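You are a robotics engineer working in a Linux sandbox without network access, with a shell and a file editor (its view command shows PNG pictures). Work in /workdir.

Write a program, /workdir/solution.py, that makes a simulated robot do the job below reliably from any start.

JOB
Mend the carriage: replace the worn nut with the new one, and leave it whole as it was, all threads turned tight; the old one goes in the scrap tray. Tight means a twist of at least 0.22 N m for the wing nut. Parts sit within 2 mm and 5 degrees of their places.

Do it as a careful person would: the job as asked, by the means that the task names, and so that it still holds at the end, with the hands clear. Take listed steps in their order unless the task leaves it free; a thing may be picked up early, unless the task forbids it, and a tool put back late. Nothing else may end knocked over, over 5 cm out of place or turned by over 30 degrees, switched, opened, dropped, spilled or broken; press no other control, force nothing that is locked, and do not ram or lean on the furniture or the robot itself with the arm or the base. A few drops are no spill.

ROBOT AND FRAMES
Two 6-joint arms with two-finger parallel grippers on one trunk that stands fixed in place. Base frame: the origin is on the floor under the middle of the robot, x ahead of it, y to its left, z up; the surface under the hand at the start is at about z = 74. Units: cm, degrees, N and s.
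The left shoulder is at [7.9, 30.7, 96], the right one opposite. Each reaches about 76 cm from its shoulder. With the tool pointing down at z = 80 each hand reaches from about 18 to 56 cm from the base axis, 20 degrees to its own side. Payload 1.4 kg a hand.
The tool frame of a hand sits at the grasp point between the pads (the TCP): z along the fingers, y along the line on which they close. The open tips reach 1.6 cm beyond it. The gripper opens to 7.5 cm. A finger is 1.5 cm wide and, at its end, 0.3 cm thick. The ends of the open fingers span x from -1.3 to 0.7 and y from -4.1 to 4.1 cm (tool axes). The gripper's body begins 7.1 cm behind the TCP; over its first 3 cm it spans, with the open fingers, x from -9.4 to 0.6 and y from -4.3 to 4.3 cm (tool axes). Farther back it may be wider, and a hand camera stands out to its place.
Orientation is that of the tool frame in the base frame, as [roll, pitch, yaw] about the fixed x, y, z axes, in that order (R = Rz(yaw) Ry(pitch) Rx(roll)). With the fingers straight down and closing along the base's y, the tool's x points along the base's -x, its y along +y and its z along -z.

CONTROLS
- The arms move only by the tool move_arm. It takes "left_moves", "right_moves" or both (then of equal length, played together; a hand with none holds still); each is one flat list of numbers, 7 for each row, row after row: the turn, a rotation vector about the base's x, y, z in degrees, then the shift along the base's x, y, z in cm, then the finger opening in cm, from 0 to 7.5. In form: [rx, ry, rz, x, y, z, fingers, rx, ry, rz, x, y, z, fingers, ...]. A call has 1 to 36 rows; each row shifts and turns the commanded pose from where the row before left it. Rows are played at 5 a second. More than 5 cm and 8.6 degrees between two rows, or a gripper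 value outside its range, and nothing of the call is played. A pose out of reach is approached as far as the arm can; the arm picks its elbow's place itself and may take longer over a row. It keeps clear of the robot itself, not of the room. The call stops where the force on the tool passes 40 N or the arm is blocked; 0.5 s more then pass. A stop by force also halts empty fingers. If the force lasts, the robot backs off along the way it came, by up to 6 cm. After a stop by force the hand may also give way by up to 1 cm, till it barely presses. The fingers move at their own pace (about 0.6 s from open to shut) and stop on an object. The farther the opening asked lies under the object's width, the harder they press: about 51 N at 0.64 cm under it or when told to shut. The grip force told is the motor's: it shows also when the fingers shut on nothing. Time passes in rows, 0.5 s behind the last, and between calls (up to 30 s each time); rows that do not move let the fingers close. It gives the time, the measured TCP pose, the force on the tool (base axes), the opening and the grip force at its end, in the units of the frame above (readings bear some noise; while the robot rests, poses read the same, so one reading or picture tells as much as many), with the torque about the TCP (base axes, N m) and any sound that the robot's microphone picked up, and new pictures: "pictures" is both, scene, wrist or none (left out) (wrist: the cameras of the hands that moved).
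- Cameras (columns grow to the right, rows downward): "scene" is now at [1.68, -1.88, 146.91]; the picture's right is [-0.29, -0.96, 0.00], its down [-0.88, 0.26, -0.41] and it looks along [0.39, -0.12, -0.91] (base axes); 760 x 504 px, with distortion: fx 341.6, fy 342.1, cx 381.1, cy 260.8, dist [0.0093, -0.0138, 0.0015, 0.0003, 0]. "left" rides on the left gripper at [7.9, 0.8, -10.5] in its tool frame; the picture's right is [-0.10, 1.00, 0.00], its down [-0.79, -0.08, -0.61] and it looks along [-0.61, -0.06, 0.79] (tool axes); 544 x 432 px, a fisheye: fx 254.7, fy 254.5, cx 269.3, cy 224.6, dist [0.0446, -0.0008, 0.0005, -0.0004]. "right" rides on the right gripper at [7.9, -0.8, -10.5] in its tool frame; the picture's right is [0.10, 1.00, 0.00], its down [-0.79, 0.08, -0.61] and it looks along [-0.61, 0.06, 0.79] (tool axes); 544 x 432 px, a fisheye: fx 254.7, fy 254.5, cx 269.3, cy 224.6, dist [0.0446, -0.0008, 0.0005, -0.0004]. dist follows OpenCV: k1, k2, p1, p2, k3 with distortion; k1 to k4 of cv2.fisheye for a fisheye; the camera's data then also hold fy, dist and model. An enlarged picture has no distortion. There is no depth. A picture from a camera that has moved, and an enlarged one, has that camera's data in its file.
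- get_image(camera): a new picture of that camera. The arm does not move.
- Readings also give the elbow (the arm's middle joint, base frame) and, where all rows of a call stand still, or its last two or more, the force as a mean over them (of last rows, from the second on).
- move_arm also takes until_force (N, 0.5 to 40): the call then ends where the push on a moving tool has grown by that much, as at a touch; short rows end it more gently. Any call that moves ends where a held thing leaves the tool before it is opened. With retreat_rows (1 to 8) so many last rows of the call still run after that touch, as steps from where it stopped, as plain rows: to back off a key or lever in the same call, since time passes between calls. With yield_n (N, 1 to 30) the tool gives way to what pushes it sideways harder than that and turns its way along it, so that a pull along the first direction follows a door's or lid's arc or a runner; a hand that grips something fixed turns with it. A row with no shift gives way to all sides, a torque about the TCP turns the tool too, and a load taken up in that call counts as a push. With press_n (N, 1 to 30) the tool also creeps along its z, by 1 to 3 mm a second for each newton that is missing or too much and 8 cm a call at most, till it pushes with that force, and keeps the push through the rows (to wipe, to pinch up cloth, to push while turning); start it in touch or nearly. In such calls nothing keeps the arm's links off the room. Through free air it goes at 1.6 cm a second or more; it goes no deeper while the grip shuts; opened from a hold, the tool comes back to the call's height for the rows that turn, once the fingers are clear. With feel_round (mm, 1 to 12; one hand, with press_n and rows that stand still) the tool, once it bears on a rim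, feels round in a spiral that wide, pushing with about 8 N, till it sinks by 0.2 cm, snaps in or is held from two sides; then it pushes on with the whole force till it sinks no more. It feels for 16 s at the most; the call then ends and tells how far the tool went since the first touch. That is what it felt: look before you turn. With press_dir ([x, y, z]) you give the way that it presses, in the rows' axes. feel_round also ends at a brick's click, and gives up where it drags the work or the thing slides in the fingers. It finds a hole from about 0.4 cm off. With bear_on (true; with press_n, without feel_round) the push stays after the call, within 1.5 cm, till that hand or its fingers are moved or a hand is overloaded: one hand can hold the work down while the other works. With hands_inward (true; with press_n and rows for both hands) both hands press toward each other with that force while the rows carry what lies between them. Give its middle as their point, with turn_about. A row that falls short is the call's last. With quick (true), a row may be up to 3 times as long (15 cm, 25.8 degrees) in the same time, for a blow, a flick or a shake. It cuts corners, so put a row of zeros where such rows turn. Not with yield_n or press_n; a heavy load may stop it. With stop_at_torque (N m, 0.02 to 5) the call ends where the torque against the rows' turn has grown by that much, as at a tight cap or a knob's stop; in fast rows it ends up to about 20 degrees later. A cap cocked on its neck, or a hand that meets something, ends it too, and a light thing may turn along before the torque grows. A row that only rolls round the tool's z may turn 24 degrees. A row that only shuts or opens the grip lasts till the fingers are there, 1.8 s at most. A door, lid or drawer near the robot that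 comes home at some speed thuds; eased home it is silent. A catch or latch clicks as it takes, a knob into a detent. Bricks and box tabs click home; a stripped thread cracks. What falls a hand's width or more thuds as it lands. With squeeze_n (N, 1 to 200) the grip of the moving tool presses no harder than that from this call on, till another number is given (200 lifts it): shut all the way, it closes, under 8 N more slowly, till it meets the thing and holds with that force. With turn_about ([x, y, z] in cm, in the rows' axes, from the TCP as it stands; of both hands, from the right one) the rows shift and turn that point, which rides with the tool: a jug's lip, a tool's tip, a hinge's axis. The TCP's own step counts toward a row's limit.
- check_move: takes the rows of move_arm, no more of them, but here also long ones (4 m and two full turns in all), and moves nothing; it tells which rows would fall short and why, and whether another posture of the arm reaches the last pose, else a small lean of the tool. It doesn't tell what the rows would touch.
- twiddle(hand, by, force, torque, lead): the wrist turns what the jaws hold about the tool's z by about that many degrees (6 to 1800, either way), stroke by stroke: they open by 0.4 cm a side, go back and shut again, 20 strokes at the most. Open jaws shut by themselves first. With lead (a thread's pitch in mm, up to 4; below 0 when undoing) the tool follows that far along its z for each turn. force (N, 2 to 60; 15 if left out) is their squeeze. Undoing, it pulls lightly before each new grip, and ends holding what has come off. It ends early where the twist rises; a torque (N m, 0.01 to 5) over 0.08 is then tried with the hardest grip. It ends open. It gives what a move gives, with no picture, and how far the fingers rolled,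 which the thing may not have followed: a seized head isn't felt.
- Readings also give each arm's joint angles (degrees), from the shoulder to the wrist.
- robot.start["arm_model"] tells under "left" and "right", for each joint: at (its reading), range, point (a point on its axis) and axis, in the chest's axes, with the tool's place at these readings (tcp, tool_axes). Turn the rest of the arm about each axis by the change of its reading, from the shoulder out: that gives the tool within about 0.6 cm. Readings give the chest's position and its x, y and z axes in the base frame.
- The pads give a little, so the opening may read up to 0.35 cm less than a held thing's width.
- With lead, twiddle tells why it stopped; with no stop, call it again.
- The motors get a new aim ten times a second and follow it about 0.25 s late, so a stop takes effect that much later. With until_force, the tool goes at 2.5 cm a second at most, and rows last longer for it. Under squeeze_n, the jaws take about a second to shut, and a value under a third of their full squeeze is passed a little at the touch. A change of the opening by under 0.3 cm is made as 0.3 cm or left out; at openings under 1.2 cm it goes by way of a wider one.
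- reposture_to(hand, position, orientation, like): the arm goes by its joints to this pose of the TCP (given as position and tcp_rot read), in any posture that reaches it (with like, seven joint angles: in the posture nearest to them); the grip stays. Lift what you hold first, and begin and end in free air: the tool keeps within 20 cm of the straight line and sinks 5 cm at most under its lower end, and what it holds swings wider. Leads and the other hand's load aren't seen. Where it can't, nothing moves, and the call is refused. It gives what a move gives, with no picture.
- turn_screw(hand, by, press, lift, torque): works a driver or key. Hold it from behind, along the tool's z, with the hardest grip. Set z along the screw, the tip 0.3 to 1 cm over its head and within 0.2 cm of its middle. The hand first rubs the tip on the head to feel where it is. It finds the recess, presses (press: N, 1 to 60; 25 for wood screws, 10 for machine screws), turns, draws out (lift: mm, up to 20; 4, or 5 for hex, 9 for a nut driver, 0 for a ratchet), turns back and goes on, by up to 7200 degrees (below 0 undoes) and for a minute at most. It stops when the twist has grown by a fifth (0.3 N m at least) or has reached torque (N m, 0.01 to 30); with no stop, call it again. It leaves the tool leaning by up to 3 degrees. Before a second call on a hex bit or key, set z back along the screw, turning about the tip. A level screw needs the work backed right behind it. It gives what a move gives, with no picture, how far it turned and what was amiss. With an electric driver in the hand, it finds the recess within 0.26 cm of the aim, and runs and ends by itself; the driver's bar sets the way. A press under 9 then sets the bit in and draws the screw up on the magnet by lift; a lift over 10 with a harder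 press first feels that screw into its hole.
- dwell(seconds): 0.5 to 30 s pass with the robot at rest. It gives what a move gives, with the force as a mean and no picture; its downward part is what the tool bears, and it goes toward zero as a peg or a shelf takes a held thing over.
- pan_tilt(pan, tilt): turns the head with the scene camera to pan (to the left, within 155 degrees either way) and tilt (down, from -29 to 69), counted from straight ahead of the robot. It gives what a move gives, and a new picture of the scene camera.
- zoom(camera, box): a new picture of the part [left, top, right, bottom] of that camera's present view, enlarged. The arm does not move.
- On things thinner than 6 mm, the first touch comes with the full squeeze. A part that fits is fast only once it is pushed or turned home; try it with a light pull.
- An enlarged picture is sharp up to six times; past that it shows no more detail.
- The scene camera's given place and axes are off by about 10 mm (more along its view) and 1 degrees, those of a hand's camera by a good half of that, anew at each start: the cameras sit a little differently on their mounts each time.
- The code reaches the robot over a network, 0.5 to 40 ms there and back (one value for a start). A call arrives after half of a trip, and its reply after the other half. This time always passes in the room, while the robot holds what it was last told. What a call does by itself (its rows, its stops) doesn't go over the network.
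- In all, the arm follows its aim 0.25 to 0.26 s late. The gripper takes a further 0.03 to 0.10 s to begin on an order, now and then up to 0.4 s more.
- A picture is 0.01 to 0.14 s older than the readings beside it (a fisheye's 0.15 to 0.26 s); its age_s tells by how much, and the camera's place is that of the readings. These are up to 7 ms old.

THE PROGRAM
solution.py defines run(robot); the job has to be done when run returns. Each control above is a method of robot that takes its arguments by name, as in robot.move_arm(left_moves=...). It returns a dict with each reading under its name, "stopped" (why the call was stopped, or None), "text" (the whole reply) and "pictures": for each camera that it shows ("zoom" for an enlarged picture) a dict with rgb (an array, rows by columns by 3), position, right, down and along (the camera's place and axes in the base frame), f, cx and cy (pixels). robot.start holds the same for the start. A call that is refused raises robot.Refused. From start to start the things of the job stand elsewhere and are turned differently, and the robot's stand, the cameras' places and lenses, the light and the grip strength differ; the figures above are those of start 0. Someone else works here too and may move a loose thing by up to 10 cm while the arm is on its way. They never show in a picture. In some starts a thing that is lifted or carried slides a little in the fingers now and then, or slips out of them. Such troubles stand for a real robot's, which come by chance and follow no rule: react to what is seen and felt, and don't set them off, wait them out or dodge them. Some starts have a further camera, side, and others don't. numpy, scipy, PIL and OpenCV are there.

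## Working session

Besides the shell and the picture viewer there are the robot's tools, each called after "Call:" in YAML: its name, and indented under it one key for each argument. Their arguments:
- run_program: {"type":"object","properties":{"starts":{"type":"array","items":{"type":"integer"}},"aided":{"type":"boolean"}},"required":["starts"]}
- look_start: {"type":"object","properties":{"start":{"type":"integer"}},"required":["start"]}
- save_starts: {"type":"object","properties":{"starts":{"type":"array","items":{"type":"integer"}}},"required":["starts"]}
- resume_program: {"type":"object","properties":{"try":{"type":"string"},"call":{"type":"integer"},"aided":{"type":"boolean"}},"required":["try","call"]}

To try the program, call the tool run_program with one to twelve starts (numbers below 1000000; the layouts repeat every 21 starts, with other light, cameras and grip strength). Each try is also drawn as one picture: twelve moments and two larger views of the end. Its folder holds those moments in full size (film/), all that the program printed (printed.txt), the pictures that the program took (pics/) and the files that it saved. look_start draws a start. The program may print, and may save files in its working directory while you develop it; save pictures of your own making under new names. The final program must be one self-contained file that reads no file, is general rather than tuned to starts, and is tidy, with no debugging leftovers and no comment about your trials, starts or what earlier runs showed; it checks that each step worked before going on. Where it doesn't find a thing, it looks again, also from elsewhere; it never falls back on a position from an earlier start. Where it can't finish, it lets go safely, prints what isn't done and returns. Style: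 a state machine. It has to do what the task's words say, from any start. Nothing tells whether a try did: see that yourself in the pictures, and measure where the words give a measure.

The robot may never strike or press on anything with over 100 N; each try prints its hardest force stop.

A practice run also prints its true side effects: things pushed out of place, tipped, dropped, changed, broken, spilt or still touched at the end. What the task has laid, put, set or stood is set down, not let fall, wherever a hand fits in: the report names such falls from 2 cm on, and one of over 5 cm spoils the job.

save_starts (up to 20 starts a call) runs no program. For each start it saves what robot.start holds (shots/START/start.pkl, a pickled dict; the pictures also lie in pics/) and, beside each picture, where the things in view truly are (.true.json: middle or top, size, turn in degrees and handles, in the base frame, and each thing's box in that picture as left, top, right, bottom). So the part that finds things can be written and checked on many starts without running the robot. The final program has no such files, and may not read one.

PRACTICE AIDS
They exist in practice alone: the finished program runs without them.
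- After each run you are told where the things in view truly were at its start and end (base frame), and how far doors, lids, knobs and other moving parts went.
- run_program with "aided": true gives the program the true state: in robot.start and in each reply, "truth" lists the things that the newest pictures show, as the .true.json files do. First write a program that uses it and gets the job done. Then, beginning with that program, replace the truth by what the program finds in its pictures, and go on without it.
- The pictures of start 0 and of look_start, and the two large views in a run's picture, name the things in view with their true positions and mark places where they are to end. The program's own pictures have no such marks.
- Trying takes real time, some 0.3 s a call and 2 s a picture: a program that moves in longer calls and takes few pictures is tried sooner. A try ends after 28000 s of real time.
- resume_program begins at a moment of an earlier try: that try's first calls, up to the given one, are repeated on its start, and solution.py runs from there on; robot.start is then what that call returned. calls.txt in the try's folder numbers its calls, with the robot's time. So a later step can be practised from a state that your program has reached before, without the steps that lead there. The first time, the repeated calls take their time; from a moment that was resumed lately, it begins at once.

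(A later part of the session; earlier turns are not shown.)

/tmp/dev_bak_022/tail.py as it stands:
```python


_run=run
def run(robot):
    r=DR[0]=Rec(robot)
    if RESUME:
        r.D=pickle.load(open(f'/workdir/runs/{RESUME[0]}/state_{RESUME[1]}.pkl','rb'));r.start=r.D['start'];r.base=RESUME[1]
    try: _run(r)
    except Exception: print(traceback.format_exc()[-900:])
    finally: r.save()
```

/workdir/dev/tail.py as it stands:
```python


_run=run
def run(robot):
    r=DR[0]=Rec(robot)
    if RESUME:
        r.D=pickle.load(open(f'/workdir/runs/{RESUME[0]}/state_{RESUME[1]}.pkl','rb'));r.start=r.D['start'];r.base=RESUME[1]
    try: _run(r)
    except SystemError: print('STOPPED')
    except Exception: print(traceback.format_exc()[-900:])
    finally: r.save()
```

```bash
cd /workdir/dev; ls; wc -l p*.py dbg.py tail.py x2.py
```

```text
P.pkl
bak
build.py
core.py
d.sh
dbg.py
detail.txt
e1.py
e10.py
e11.py
e2.py
e3.py
e4.py
e5.py
e6.py
e7.py
e8.py
e9.py
ed.py
exp.py
fit0.py
g1.py
g2.py
g3.py
g4.py
g5.py
g6.py
g7.py
lib.py
m1.py
m2.py
mont.py
p1_geom.py
p2_vision.py
p3_models.py
p4_arm.py
p5_bench.py
p6_job.py
p7_states.py
q1.py
q2.py
reach.py
rec.py
s.sh
t1.py
t2.py
t3.py
t4.py
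t5.py
t6.py
t7.py
tail.py
v1.py
v2.py
v3.py
v4.py
v5.py
v6.py
v7.py
v8.py
vis0.py
x1.py
x2.py
x3.py
  164 p1_geom.py
  229 p2_vision.py
  131 p3_models.py
  177 p4_arm.py
  274 p5_bench.py
  316 p6_job.py
  291 p7_states.py
   72 dbg.py
   11 tail.py
    1 x2.py
 1666 total
```

```bash
cd /workdir/dev; cat p1_geom.py p2_vision.py p3_models.py
```

```text
import copy
from dataclasses import dataclass, replace
from functools import partial
from itertools import product

import cv2
import numpy as np
from scipy.ndimage import gaussian_filter1d, maximum_filter1d
from scipy.spatial import ConvexHull

inv = np.linalg.inv
norm = np.linalg.norm


# ---------------------------------------------------------------- poses (cm, degrees)

def rot(vector):
    return cv2.Rodrigues(np.radians(np.asarray(vector, float)))[0]


def rotvec(R):
    return np.degrees(cv2.Rodrigues(np.ascontiguousarray(R[:3, :3]))[0].ravel())


def pose(p=(0, 0, 0), R=None):
    M = np.eye(4)
    M[:3, 3] = p
    if R is not None:
        M[:3, :3] = R
    return M


def shift(x=0., y=0., z=0.):
    return pose((x, y, z))


def turn(x=0., y=0., z=0.):
    return pose(R=rot((x, y, z)))


def twist(v):
    """Pose from a rotation vector and a shift."""
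    return pose(v[3:6], rot(v[:3]))


def untwist(M):
    return np.r_[rotvec(M), M[:3, 3]]


def step_to(A, B):
    """The turn and the shift, in base axes, that take A to B."""
    return np.r_[rotvec(B @ inv(A)), B[:3, 3] - A[:3, 3]]


def stepped(A, step):
    return pose(A[:3, 3] + step[3:], rot(step[:3]) @ A[:3, :3])


def carry(M, points):
    return np.asarray(points, float) @ M[:3, :3].T + M[:3, 3]


def heading(M):
    return np.degrees(np.arctan2(M[1, 0] - M[0, 1], M[0, 0] + M[1, 1]))


def tilt(M):
    return np.degrees(np.arccos(np.clip(M[2, 2], -1, 1)))


def wrap(angle, period=360.):
    return (angle + period / 2) % period - period / 2


def blend(A, B, u):
    return stepped(A, u * step_to(A, B))


def spread(*sigmas):
    return np.diag(np.square(sigmas, dtype=float))


def lattice(step, x, y, z=0.):
    """Points in a box about the origin, with these half sizes."""
    return np.array(list(product(*(step * np.arange(-round(h / step), round(h / step) + 1) for h in (x, y, z)))))


def sweep(limit, step):
    """Values up to the limit on either side of zero, the smallest first."""
    return sorted(np.arange(-limit, limit + step / 2, step), key=abs)


def tool_at(p, yaw=0., lean=0.):
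    """Tool pose with the fingers down, leaning away from the hand's camera."""
    return pose(p) @ turn(z=yaw) @ turn(y=180 - lean)


def yaw_of(H):
    return np.degrees(np.arctan2(-H[0, 1], H[1, 1]))


def flat(M, z):
    """The upright pose at height z that is nearest to M."""
    return shift(M[0, 3], M[1, 3], z) @ turn(z=heading(M))


def spin(H, angle):
    """H turned about the vertical through its own origin."""
    return pose(H[:3, 3], rot((0, 0, angle)) @ H[:3, :3])


def between(A, B, step=4., swing=7.5):
    """Tool poses from A to B; the yaw never passes behind the wrist."""
    a, b = yaw_of(A), yaw_of(B)
    A, B = spin(A, -a), spin(B, -b)
    count = int(max(norm(B[:3, 3] - A[:3, 3]) / step, np.hypot(b - a, norm(rotvec(B @ inv(A)))) / swing)) + 1
    return [spin(blend(A, B, u), a + u * (b - a)) for u in np.arange(1, count + 1) / count]


class Chain:
    """Kinematics of one arm."""
    MOVING = [0, 1, 3, 4, 5, 6]
    LEAST_BEND = 14.    # of the elbow; a straighter arm shakes and misreads forces

    def __init__(self, model, chest):
        self.points = np.array(model['point'])[self.MOVING] + chest
        axes = np.array(model['axis'])[self.MOVING]
        self.axes = axes / norm(axes, axis=1)[:, None]
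        self.home = np.array(model['at'])[self.MOVING]
        self.low, self.high = np.array(model['range'])[self.MOVING].T
        upper, lower = np.diff(self.points[1:4], axis=0)
        self.low[2] = self.home[2] - np.degrees(np.arccos(upper @ lower / norm(upper) / norm(lower))) + self.LEAST_BEND
        self.tool = pose(np.array(model['tcp']) + chest, rot(rotvec(np.array(model['tool_axes']).T)))

    def forward(self, q):
        """Tool pose, and its Jacobian (turn, then shift, per degree) in the base frame."""
        R, t = np.eye(3), np.zeros(3)
        axes, points = np.empty((6, 3)), np.empty((6, 3))
        for j in range(6):
            axes[j], points[j] = R @ self.axes[j], R @ self.points[j] + t
            Q = rot(self.axes[j] * (q[j] - self.home[j]))
            t = t + R @ (self.points[j] - Q @ self.points[j])
            R = R @ Q
        H = pose(t, R) @ self.tool
        return H, np.r_[axes.T, np.radians(np.cross(axes, H[:3, 3] - points)).T]

    def inverse(self, H, q, offset=0.):
        """Joint readings near q that give H, and how far they miss it."""
        scale = np.array([.35, .35, .35, 1, 1, 1])
        q = np.array(q, float)
        for _ in range(30):
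            now, J = self.forward(q + offset)
            miss = scale * np.r_[rotvec(H @ inv(now)), H[:3, 3] - now[:3, 3]]
            if norm(miss) < 2e-3:
                break
            J = J * scale[:, None]
            for _ in range(2):
                step = np.linalg.solve(J.T @ J + 2e-4 * np.eye(6), J.T @ miss)
                J = J * ~(((q <= self.low) & (step < 0)) | ((q >= self.high) & (step > 0)))
            moved = np.clip(q + step * 20 / max(20, np.abs(step).max()), self.low, self.high)
            if np.abs(moved - q).max() < 5e-3:
                break
            q = moved
        return q, norm(miss)


# ---------------------------------------------------------------- pictures and edge fitting

# Colour weights that are higher inside an outline than outside it; ANY takes any contrast.
WARM = np.array([1., 0, -1])
BRIGHT_RED = np.array([1., 0, 0])
RED = np.array([.5, -1, .5])
NOT_BLUE = np.array([0, 2., -2])
LIGHT = np.ones(3) / 3
DARK = -LIGHT
ANY = np.zeros(3)


class View:
    """A picture and its lens."""

    def __init__(self, picture):
        self.rgb = np.asarray(picture['rgb'], np.float32)
        self.size = np.array(self.rgb.shape[1::-1])
        self.f = np.array([picture['f'], picture.get('fy', picture['f'])])
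        self.centre = np.array([picture['cx'], picture['cy']])
        self.fisheye = np.array(picture['dist'][:4]) if picture.get('model') == 'fisheye' else None

    def bend(self, angle):
        return angle * (1 + sum(k * angle ** (2 * i + 2) for i, k in enumerate(self.fisheye)))

    def project(self, X):
        if self.fisheye is None:
            return X[..., :2] / np.maximum(X[..., 2:], .5) * self.f + self.centre
        r = norm(X[..., :2], axis=-1, keepdims=True) + 1e-9
        return X[..., :2] / r * self.bend(np.minimum(np.arctan2(r, X[..., 2:]), 1.6)) * self.f + self.centre

    def rays(self, uv):
        xy = (np.asarray(uv, float) - self.centre) / self.f
        if self.fisheye is not None:
            r = norm(xy, axis=-1, keepdims=True) + 1e-9
            angles = np.linspace(0, 1.5, 200)
            xy = xy / r * np.tan(np.interp(r, self.bend(angles), angles))
        return np.concatenate([xy, np.ones_like(xy[..., :1])], -1)

    def shows(self, X, margin=4):
        uv = self.project(X)
        return (X[..., 2] > 2) & (uv > margin).all(-1) & (uv < self.size - 1 - margin).all(-1)

    def blurred(self, sigma):
        soft = copy.copy(self)
        soft.rgb = cv2.GaussianBlur(self.rgb, (0, 0), sigma)
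        return soft

    def colours(self, uv):
        flat = np.asarray(uv, np.float32).reshape(len(uv), -1, 2)
        out = cv2.remap(self.rgb, flat[..., 0], flat[..., 1], cv2.INTER_LINEAR, borderMode=cv2.BORDER_REPLICATE)
        return out.reshape(uv.shape[:-1] + (3,))


def rounded(a, b, r, step=.3, centre=(0, 0)):
    """Outline of a rounded rectangle: rows of x, y and the outward normal."""
    rows = []
    for k, corner in enumerate([(a - r, b - r), (r - a, b - r), (r - a, r - b), (a - r, r - b)]):
        n = np.array([np.cos(k * np.pi / 2), np.sin(k * np.pi / 2)])
        length = 2 * ((a if k % 2 else b) - r)
        count = round(length / step)
        for i in range(count):
            rows.append([*(corner + r * n + np.array([n[1], -n[0]]) * length * (1 - (i + .5) / count)), *n])
        count = round(r * np.pi / 2 / step)
        for i in range(count):
            angle = (k + (i + .5) / count) * np.pi / 2
            n = np.array([np.cos(angle), np.sin(angle)])
            rows.append([*(corner + r * n), *n])
    return np.array(rows) + [*centre, 0, 0]


def circle(r, centre=(0, 0), count=24):
    angle = (np.arange(count) + .5) * 2 * np.pi / count
    n = np.c_[np.cos(angle), np.sin(angle)]
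    return np.c_[r * n + centre, n]


def rim(outline, z, colour):
    """Edge samples (point, tangent, colour weights) of an outline at height z."""
    n = len(outline)
    return np.c_[outline[:, :2], np.broadcast_to(z, n), -outline[:, 3], outline[:, 2], np.zeros(n),
                 np.tile(colour, (n, 1))]


def line(a, b, colour, count):
    """Edge samples from a to b, with the inside on their left as the camera sees them."""
    a, b = np.array(a, float), np.array(b, float)
    return np.c_[np.linspace(a, b, count), np.tile(np.r_[(b - a) / norm(b - a), colour], (count, 1))]


def facing(outline, eye):
    return ((eye[:2] - outline[:, :2]) * outline[:, 2:]).sum(1) > 0


def lathe(*profile, centre=(0, 0)):
    """Corner points of a round part from its (radius, height) profile."""
    return np.vstack([rim(circle(r, centre, 48), z, ANY)[:, :3] for r, z in profile])


def slab(outline, z0, z1):
    return np.vstack([rim(outline, z, ANY)[:, :3] for z in (z0, z1)])


def silhouette(corners, eye, colour, step):
    """Edge samples round a convex part as it is seen from the eye."""
    rays = corners - eye
    along = rays.mean(0)
    u = np.cross(along, (.6, .8, .01))
    v = np.cross(along, u)
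    image = rays @ np.c_[u / norm(u), v / norm(v)] / (rays @ along)[:, None] * (along @ along)
    ring = ConvexHull(image).vertices[::-1]
    ring = np.r_[ring, ring[0]]
    ends = np.r_[0, np.cumsum(norm(np.diff(image[ring], axis=0), axis=1))]
    at = np.interp(np.arange(step / 2, ends[-1], step), ends, np.arange(len(ring)))
    a, b = corners[ring[at.astype(int)]], corners[ring[at.astype(int) + 1]]
    return np.c_[a + (at % 1)[:, None] * (b - a), (b - a) / norm(b - a, axis=1)[:, None], np.tile(colour, (len(at), 1))]


def prism(outline, z0, z1, grow=0.):
    """A convex solid as rows of half spaces."""
    o = outline[np.unique(outline[:, 2:].round(2), axis=0, return_index=True)[1]]
    sides = np.c_[o[:, 2:], np.zeros(len(o)), -(o[:, :2] * o[:, 2:]).sum(1) - grow]
    return np.r_[sides, [[0, 0, 1, -z1 - grow], [0, 0, -1, z0]]]


def hull(points, grow=0.):
    return np.unique(ConvexHull(points).equations.round(5), axis=0) - [0, 0, 0, grow]


def placed(solids, M):
    return [S @ inv(M) for S in solids]


def hidden(points, eye, solids):
    out = np.zeros(len(points), bool)
    for S in solids:
        depth, rate = points @ S[:, :3].T + S[:, 3], (eye - points) @ S[:, :3].T
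        t = -depth / np.where(np.abs(rate) < 1e-9, 1e-9, rate)
        out |= np.where(rate >= 0, t, 1).min(1) > np.maximum(np.where(rate < 0, t, 0).max(1), .004)
    return out


def unhidden(edges, eye, solids):
    return edges[~hidden(edges[:, :3], eye, solids)]


def normals(view, M, edges):
    """Pixel, tangent and outward normal of every sample."""
    uv = view.project(carry(M, edges[:, :3]))
    t = view.project(carry(M, edges[:, :3] + .01 * edges[:, 3:6])) - uv
    t /= norm(t, axis=1)[:, None] + 1e-12
    return uv, t, np.c_[-t[:, 1], t[:, 0]]


def strength(step, edges):
    """How much a colour step from outside to inside speaks for each edge."""
    colour = edges[:, 6:]
    return np.where(colour.any(1), (step * colour).sum(-1), norm(step, axis=-1) / 1.7)


def visible(view, M, model, blockers):
    eye = inv(M)[:3, 3]
    edges = unhidden(model(eye), eye, placed(blockers, inv(M)))
    return edges[view.shows(carry(M, edges[:, :3]))]


def scan(view, guesses, offsets, model, gap, blockers=(), keep=1):
    """The guesses, each moved by its best offset, whose edges stand out most; gap is in pixels."""
    soft, ranked = view.blurred(gap / 2), []
    for M in guesses:
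        edges = visible(view, M, model, blockers)
        if len(edges) >= 8:
            n = gap * normals(view, M, edges)[2]
            uv = view.project(carry(M, edges[:, :3]) + offsets[:, None])
            score = np.tanh(strength(soft.colours(uv - n) - soft.colours(uv + n), edges) / 25).mean(1)
            ranked.append((score.max(), pose(offsets[score.argmax()]) @ M))
    return [M for _, M in sorted(ranked, key=lambda entry: -entry[0])[:keep]]


def search(view, M, edges, reach):
    """Where the picture has each edge, within reach pixels of the model."""
    offsets = np.arange(-reach - 3, reach + 3.1, .5)
    uv, t, n = normals(view, M, edges)
    grid = (uv[:, None, None] + offsets[:, None, None] * n[:, None, None]
            + np.array([-1.5, 0, 1.5])[:, None] * t[:, None, None])
    slope = 2 * gaussian_filter1d(view.colours(grid).mean(2), 2, axis=1, order=1, mode='nearest')
    g = strength(-slope.swapaxes(0, 1), edges).T
    core = g[:, 6:-6]
    peaks = np.where((core >= g[:, 5:-7]) & (core >= g[:, 7:-5]), core, 0)
    k = np.argmax(peaks * np.exp(-.5 * (offsets[6:-6] / reach) ** 2), 1)
    i = np.arange(len(edges))
    a, b, c = g[i, k + 5], g[i, k + 6], g[i, k + 7]
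    offset = offsets[k + 6] + .5 * np.clip(.5 * (a - c) / np.minimum(a - 2 * b + c, -1e-6), -1, 1)
    return uv + offset[:, None] * n, n, peaks[i, k] > 2


class Match:
    """A fitted pose in the camera's frame, with its support and its information matrix."""

    def __init__(self, M, count=0, share=0., information=None):
        self.M, self.count, self.share, self.information = M, count, share, information


def fit(view, guess, model, doubt, reaches=(12, 7, 4, 3, 3), blockers=(), start=None):
    """Fit model(eye) -> edges to the picture; doubt is the covariance of the guess."""
    M = guess if start is None else start
    prior = inv(doubt)
    for reach in reaches:
        edges = visible(view, M, model, blockers)
        if len(edges) < 8:
            return Match(M)
        points = edges[:, :3]
        found, n, clear = search(view, M, edges, reach)
        for tolerance in (.6, .4, .3, .25):
            X = carry(M, points)
            uv = view.project(X)
            error = ((found - uv) * n).sum(1)
            g = np.stack([((view.project(X + 1e-3 * axis) - uv) * n).sum(1) for axis in M[:3, :3].T], 1) * 1e3
            J = np.c_[np.radians(np.cross(points, g)), g]
            s = max(1., reach * tolerance)
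            w = clear / (1 + (error / s) ** 2) ** 2 / (1.5 * s) ** 2
            information = J.T @ (J * w[:, None])
            M = M @ twist(np.linalg.solve(information + prior, J.T @ (w * error) - prior @ untwist(inv(guess) @ M)))
    good = clear & (np.abs(((found - view.project(carry(M, points))) * n).sum(1)) < 1.5)
    match = Match(M, good.sum(), good.mean(), information)
    match.debug = (view, points, good)  # DEV
    return match


# ---------------------------------------------------------------- shapes

def finger_edges(width):
    """The fingers' outer edges and ends as the hand's camera sees them."""
    edges = []
    for s in (-1, 1):
        for sections in (((1.35, .33), (-.6, .668)), ((-1.2, .792), (-3.5, 1.735))):
            ends = [(.62 - .006 * z, s * (width / 2 + thick), z) for z, thick in sections]
            edges.append(line(*ends[::-s], DARK, 10))
        y = s * (width / 2 + .19)
        edges.append(line((.61, y + .04, 1.6), (.61, y - .04, 1.6), DARK, 3))
    return np.vstack(edges)


FINGER = [(1.6, -.4, .3), (-.85, -2.8, .7), (-3.5, -7, 1.8), (-4.5, -9.4, 4)]  # z, back edge's x, thickness


def hand_solids(width, grow=.2):
    fingers = [hull([(x, s * (width / 2 + y), z) for z, back, thick in FINGER[i:i + 2]
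                     for x in (.65, back) for y in (0, thick)], grow) for s in (-1, 1) for i in range(3)]
    return fingers + [hull(list(product((-9.4, .8), (-8, 8), (-4.5, -12))))]


def hand_points(width):
    """Points on the underside of the hand and its camera; the first four are the fingertips."""
    fingers = [(x, s * (width / 2 + thick), z) for z, back, thick in FINGER for x in (.6, back) for s in (-1, 1)]
    body = product((.6, -4.4, -9.6), (-3, 0, 3), [-5.5])
    camera = product((2, 5, 7.5, 9.5), (-1.5, 1.5), [-10.8])
    return np.array([*fingers, *body, *camera])


@dataclass
class Shape:
    """A kind of thing, in a frame on its underside with y along its length."""
    edges: callable          # eye -> edge samples
    solids: list             # prisms that cover it
    size: tuple              # half width, half length, height
    tint: float              # its blueness is below this, the table's being 1
    area: float              # of its patch of colour from above
    grip_width: float = 0.
    grip_height: float = 0.  # of the fingertips
    grip_yaw: float = None   # None for a round thing


def block(a, b, r, z0, z1, centre=(0, 0)):
    return prism(rounded(a + .08, b + .08, r, centre=centre), z0, z1 - .06)


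STUDS = (-6.4, 6.4)
PITCH = .125        # of the studs' thread
THREAD = .7         # height over the plate at which a wing nut comes off its thread
PLATE_SEAT, NUT_SEAT, WING_SEAT, STUD_TOP, TRAY_FLOOR = 4., 3.2, 4.8, 5.93, .4

BASE_RIM = rounded(4.99, 10.48, 0, .4)
SCREW_RIMS = np.vstack([circle(.5, (x, y), 12) for x in (-3.895, 3.895) for y in (-9.39, 9.39)])
BOSS_RIM, LOBE_RIM = rounded(2.9, 3.39, .5), rounded(1.59, 7.99, .8)
BODY_RIM = np.r_[BOSS_RIM[(np.abs(BOSS_RIM[:, 0]) > 1.8)], LOBE_RIM[np.abs(LOBE_RIM[:, 1]) > 3.6]]
POCKET_RIM = rounded(2.275, 2.575, 0)
BODY = [block(2.9, 3.4, .5, 1.2, 4), block(1.6, 8, .8, 1.2, 4)] + [block(.4, .4, .4, 4, STUD_TOP, (0, y)) for y in STUDS]
PLATE_RIM = rounded(2.5, 8, .9)
WING = [(.64, .4), (.82, .38), (1.3, .6), (1.795, 1.15), (1.905, 1.8), (1.742, 2.115), (1.55, 2.19), (1.098, 2.19),
        (.642, 1.17)]
WING_PARTS = [np.array([(x, s * r, z) for r, z in WING for x in (-.195, .195)]) for s in (-1, 1)]
WING_PARTS.append(lathe((.72, 0), (.853, .13), (.853, 1.075)))
WING_HULLS = [hull(part, -.02) for part in WING_PARTS]
FLANGE_RIM = np.array([(2.19 * np.sign(x), y, np.sign(x), 0) if abs(x) > 2.19 else (x, y, nx, ny)
                       for x, y, nx, ny in circle(2.485, count=60)])
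BARREL = lathe((1.8, .8), (1.8, 3.88), (1.65, 4))
BARREL_HULL = [hull(BARREL, -.02)]
FITTED_PARTS = [block(1.8, 1.8, 1.8, 4, 7.2), block(2.55, 8, .9, 4, 4.8)] \
    + [block(.9, 1.9, .9, 4.8, 7, (0, y)) for y in STUDS]
TRAY_CORNERS = slab(rounded(6, 6.5, 1), 0, 2.8)


def bare_carriage_edges(eye):
    edges = np.r_[rim(BASE_RIM[~facing(BASE_RIM, eye)], 1.16, NOT_BLUE), rim(SCREW_RIMS, 1.25, DARK),
                  rim(BODY_RIM, 3.98, LIGHT), rim(POCKET_RIM, 3.98, DARK)]
    return unhidden(edges, eye, BODY)


def whole_carriage_edges(eye, plate=shift(z=PLATE_SEAT)):
    outline = plate_edges(eye)
    outline[:, :3] = carry(plate, outline[:, :3])
    return unhidden(np.r_[bare_carriage_edges(eye), outline], eye, FITTED_PARTS)


def plate_edges(eye):
    return rim(PLATE_RIM, .755, WARM)


def wing_nut_edges(eye):
    return unhidden(np.vstack([silhouette(part, eye, ANY, .12) for part in WING_PARTS]), eye, WING_HULLS)


def ring_edges(z):
    return np.r_[rim(circle(1.66), z + 4.01, RED), rim(circle(1.14), z + 4.01, -RED)]


def barrel_edges(eye):
    edges = silhouette(BARREL, eye, ANY, .25)
    return edges[edges[:, 2] > 1.2]


def worn_nut_edges(eye):
    sides = barrel_edges(eye)
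    return np.r_[sides[sides[:, 2] < 3.8], ring_edges(0)]


def new_nut_edges(eye):
    top, bore = circle(1.8, count=40), circle(1.)
    return np.r_[barrel_edges(eye), unhidden(rim(FLANGE_RIM, .8, BRIGHT_RED), eye, BARREL_HULL),
                 rim(top[facing(top, eye)], 3.88, BRIGHT_RED), rim(bore[~facing(bore, eye)], 3.85, -BRIGHT_RED)]


def tray_edges(eye):
    return silhouette(TRAY_CORNERS, eye, WARM, .4)


NUT_SOLIDS = [block(2.2, 2.5, 2, 0, .8), block(1.8, 1.8, 1.8, .8, 4)]
TRAY_SOLIDS = [block(6, 6.5, 0, 0, TRAY_FLOOR)] + [block(.15, 6.5, 0, 0, 2.8, (x, 0)) for x in (-5.85, 5.85)] \
    + [block(6, .15, 0, 0, 2.8, (0, y)) for y in (-6.35, 6.35)]
WHOLE_CARRIAGE = Shape(whole_carriage_edges, BODY + [block(5, 10.5, 0, 0, 1.2)], (5, 10.5, 6), -.4, 85)
BARE_CARRIAGE = Shape(bare_carriage_edges, WHOLE_CARRIAGE.solids, (5, 10.5, 6), -.4, 85)
PLATE = Shape(plate_edges, [block(2.5, 8, .9, 0, .8)], (2.5, 8, .8), -.4, 70, 5., .2, 90.)
WING_NUT = Shape(wing_nut_edges, [block(.85, .85, .85, 0, 1.1), block(.2, 1.9, .2, .4, 2.2)], (.85, 1.9, 2.2),
                 .65, 4, 3.8, .65, 0.)
WORN_NUT = Shape(worn_nut_edges, NUT_SOLIDS, (2.5, 2.5, 4), 0, 24, 3.6, 1.8)
NEW_NUT = Shape(new_nut_edges, NUT_SOLIDS, (2.5, 2.5, 4), -.4, 24, 3.6, 1.8)
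TRAY = Shape(tray_edges, TRAY_SOLIDS, (6, 6.5, 2.8), -.4, 170)
```

```bash
cd /workdir/dev; cat p4_arm.py
```

```text
# ---------------------------------------------------------------- one arm

class Setback(Exception):
    """A step did not work as it should."""


class Arm:
    """An arm, its camera, and a Kalman filter for how far the true hand is from the read one.

    The filter's state is: joint offsets, joint play, a twist of the base and a twist of the tool.
    """
    SPREAD = np.r_[1.5, 2, 2.5, 2.5, 2.5, 3, .25, .4, .5, .5, .5, .4, .3, .3, 4, 4, 4, 1, .6, .6, .6, .15, .1, .2]
    FRICTION = np.array([1.5, 1.5, 1.5, .25, .25, 0])

    def __init__(self, robot, side):
        start = robot.start
        self.robot, self.side = robot, side
        self.sign = 1 if side == 'left' else -1
        self.chain = Chain(start['arm_model'][side], np.array(start['chest position']))
        self.state = np.zeros(24)
        self.cov = np.diag(self.SPREAD ** 2)
        self.q = self.chain.home
        self.read(start)
        self.aim, self.opening = self.reading, min(self.width, 7.5)
        picture = start['pictures'][side]
        self.lens = View(picture)
        axes = rot(rotvec(np.c_[picture['right'], picture['down'], picture['along']]))
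        self.mount = inv(self.reading) @ pose(picture['position'], axes)
        self.mount_doubt = spread(.7, .7, .7, .8, .8, .8)
        self.load, self.resting, self.sightings, self.calibrations = None, False, 0, 0

    def read(self, reply):
        key = self.side + '_'
        roll, pitch, yaw = reply[key + 'tcp_rot']
        self.reading = pose(reply[key + 'position']) @ turn(z=yaw) @ turn(y=pitch) @ turn(x=roll)
        q = self.chain.inverse(self.reading, np.array(reply[key + 'joint angles'])[Chain.MOVING])[0]
        kept = np.exp(-np.abs(q - self.q).max() / 60)
        fade = np.r_[np.ones(6), np.full(6, kept), np.ones(12)]
        self.state = self.state * fade
        self.cov = self.cov * np.outer(fade, fade) + np.diag((1 - fade ** 2) * self.SPREAD ** 2)
        self.q, self.width, self.torque = q, reply[key + 'grip_width'], np.array(reply[key + 'torque'])
        self.hand = self.predict(self.state)
        self.reply = reply  # DEV

    def predict(self, x):
        return twist(x[12:18]) @ self.chain.forward(self.q + x[:6] + x[6:12])[0] @ twist(x[18:])

    @property
    def camera(self):
        return self.hand @ self.mount

    def learn(self, known, match, loose=False):
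        """Take in a sighting of a thing at a known pose; of a loose thing, only its height and tilt count."""
        free = 100. if loose else 0.
        noise = inv(match.information + 1e-3 * np.eye(6)) + spread(.1, .1, .1, .01, .01, .01)
        noise += spread(loose * .5, loose * .5, free, free, free, loose * .08)

        def error(x):
            return untwist(inv(match.M) @ inv(self.predict(x) @ self.mount) @ known)

        x = self.state
        for _ in range(2):
            e = error(x)
            J = np.stack([error(x + 1e-2 * d) - e for d in np.eye(24)], 1) * 1e2
            gain = self.cov @ J.T @ inv(J @ self.cov @ J.T + noise)
            x = self.state - gain @ (e + J @ (self.state - x))
        self.state, self.cov = x, self.cov - gain @ J @ self.cov
        self.hand = self.predict(x)
        self.sightings += not loose

    def joints_for(self, H, near):
        x = self.state
        return self.chain.inverse(inv(twist(x[12:18])) @ H @ inv(twist(x[18:])), near, x[:6] + x[6:12])

    def slack(self, H, near):
        """Joint readings for H, and the degrees that they keep from their limits; negative out of reach."""
        q, miss = self.joints_for(H, near)
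        return q, -miss if miss > .02 else min((q - self.chain.low).min(), (self.chain.high - q).min())

    def send(self, rows, **options):
        moves = [float(v) for row in rows for v in row]
        reply = self.robot.move_arm(**{self.side + '_moves': moves}, pictures='none', **options)
        self.read(reply)
        for row in rows:
            self.aim = stepped(self.aim, row[:6])
        self.opening, self.resting = rows[-1][6], False
        if reply['stopped'] or 'out of reach' in reply['text']:
            self.aim = self.reading
            if reply['stopped'] or np.array(rows)[:, :6].any():
                raise Setback(f"the {self.side} arm was stopped: {reply['stopped'] or 'out of reach'}")

    @property
    def lag(self):
        """How far friction and load keep the hand from its commanded pose."""
        return step_to(self.aim, self.reading)

    @property
    def lasting_lag(self):
        """The part of the lag that is too large to be friction, and so will stay during a longer move."""
        return self.lag - np.clip(self.lag, -self.FRICTION, self.FRICTION)

    def follow(self, poses, lag, opening=None, step=4.8, swing=8.4, **options):
        """Move through true poses, allowing for this lag."""
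        opening = self.opening if opening is None else opening
        rows, q, at = [], self.q, self.aim
        for H in poses:
            q = self.joints_for(H, q)[0]
            goal = self.chain.forward(self.chain.inverse(stepped(self.chain.forward(q)[0], -lag), q)[0])[0]
            change = step_to(at, goal)
            count = int(max(norm(change[:3]) / swing, norm(change[3:]) / step)) + 1
            rows += [np.r_[change / count, opening]] * count
            at = goal
        for i in range(0, len(rows), 36):
            self.send(rows[i:i + 36], **options)

    def glide(self, goal):
        """A short move that starts and ends gently, so that the soft arm does not swing."""
        count = 4 + int(1.3 * norm(self.miss(goal)[3:]))
        eased = np.sin(np.linspace(0, np.pi / 2, count + 1)[1:]) ** 2
        self.follow([blend(self.hand, goal, u) for u in eased], self.lag)

    def nudge(self, *changes):
        """One small turn and shift of the commanded pose for each row."""
        self.follow([stepped(self.hand, change) for change in np.cumsum(changes, axis=0)], self.lag)

    def lift(self, height):
        self.glide(shift(z=height) @ self.hand)

    def grip(self, opening, **options):
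        self.send([np.r_[np.zeros(6), opening]], **options)

    def miss(self, H):
        return step_to(self.hand, H)

    def settle(self, H, across=.1, up=.12, tries=6):
        """Work the joints' friction out of the hand's pose."""
        for _ in range(tries):
            miss = self.miss(H)
            if norm(miss[3:5]) < across and abs(miss[5]) < up and norm(miss[:3]) < 8 * across:
                return
            self.nudge(*[np.clip(miss * [.7, .7, .7, .8, .8, 1], -1, 1) / 4] * 4)

    def creep(self, H, step, give):
        """Go straight up or down to H, steering against drift, until the hand is held back by `give` cm."""
        way, steered, held = np.sign(self.miss(H)[5]), np.zeros(5), 0.
        for _ in range(40):
            miss = self.miss(H)
            if way * miss[5] < .05 or held > give:
                return
            steer = np.clip(steered + np.clip(.6 * miss[:5], -step, step), -.7 * give, .7 * give) - steered
            stride = np.clip(way * miss[5], step / 2, step)
            self.nudge(*[np.r_[steer, way * stride] / 3] * 3)
            steered, held = steered + steer, max(0, held + stride - 2 * way * (miss[5] - self.miss(H)[5]))

    def zoom(self, points, margin=15):
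        """An enlarged picture of the given true points."""
        uv = self.lens.project(carry(inv(self.camera), points))
        low, high = np.clip([uv.min(0) - margin, uv.max(0) + margin], 0, self.lens.size)
        half = np.clip((high - low).max() / 2, 50, 170)
        middle = np.clip((low + high) / 2, half, self.lens.size - half)
        box = [int(v) for v in np.r_[middle - half, middle + half]]
        return View(self.robot.zoom(camera=self.side, box=box)['pictures']['zoom'])

    def look(self):
        return View(self.robot.get_image(camera=self.side)['pictures'][self.side])

    def calibrate(self):
        """Find where the camera truly sits from its picture of the fingers."""
        edges = finger_edges(self.width)
        view, guess = self.zoom(carry(self.hand, edges[:, :3]), 35), inv(self.mount)
        for start in scan(view, [guess], lattice(.15, 1.5, 1.5, 2.4), lambda eye: edges, 4):
            match = fit(view, guess, lambda eye: edges, self.mount_doubt, (8, 5, 3, 3), start=start)
            if match.share > .7:
                self.mount, self.mount_doubt = inv(match.M), inv(inv(self.mount_doubt) + match.information)
                self.calibrations += 1
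```

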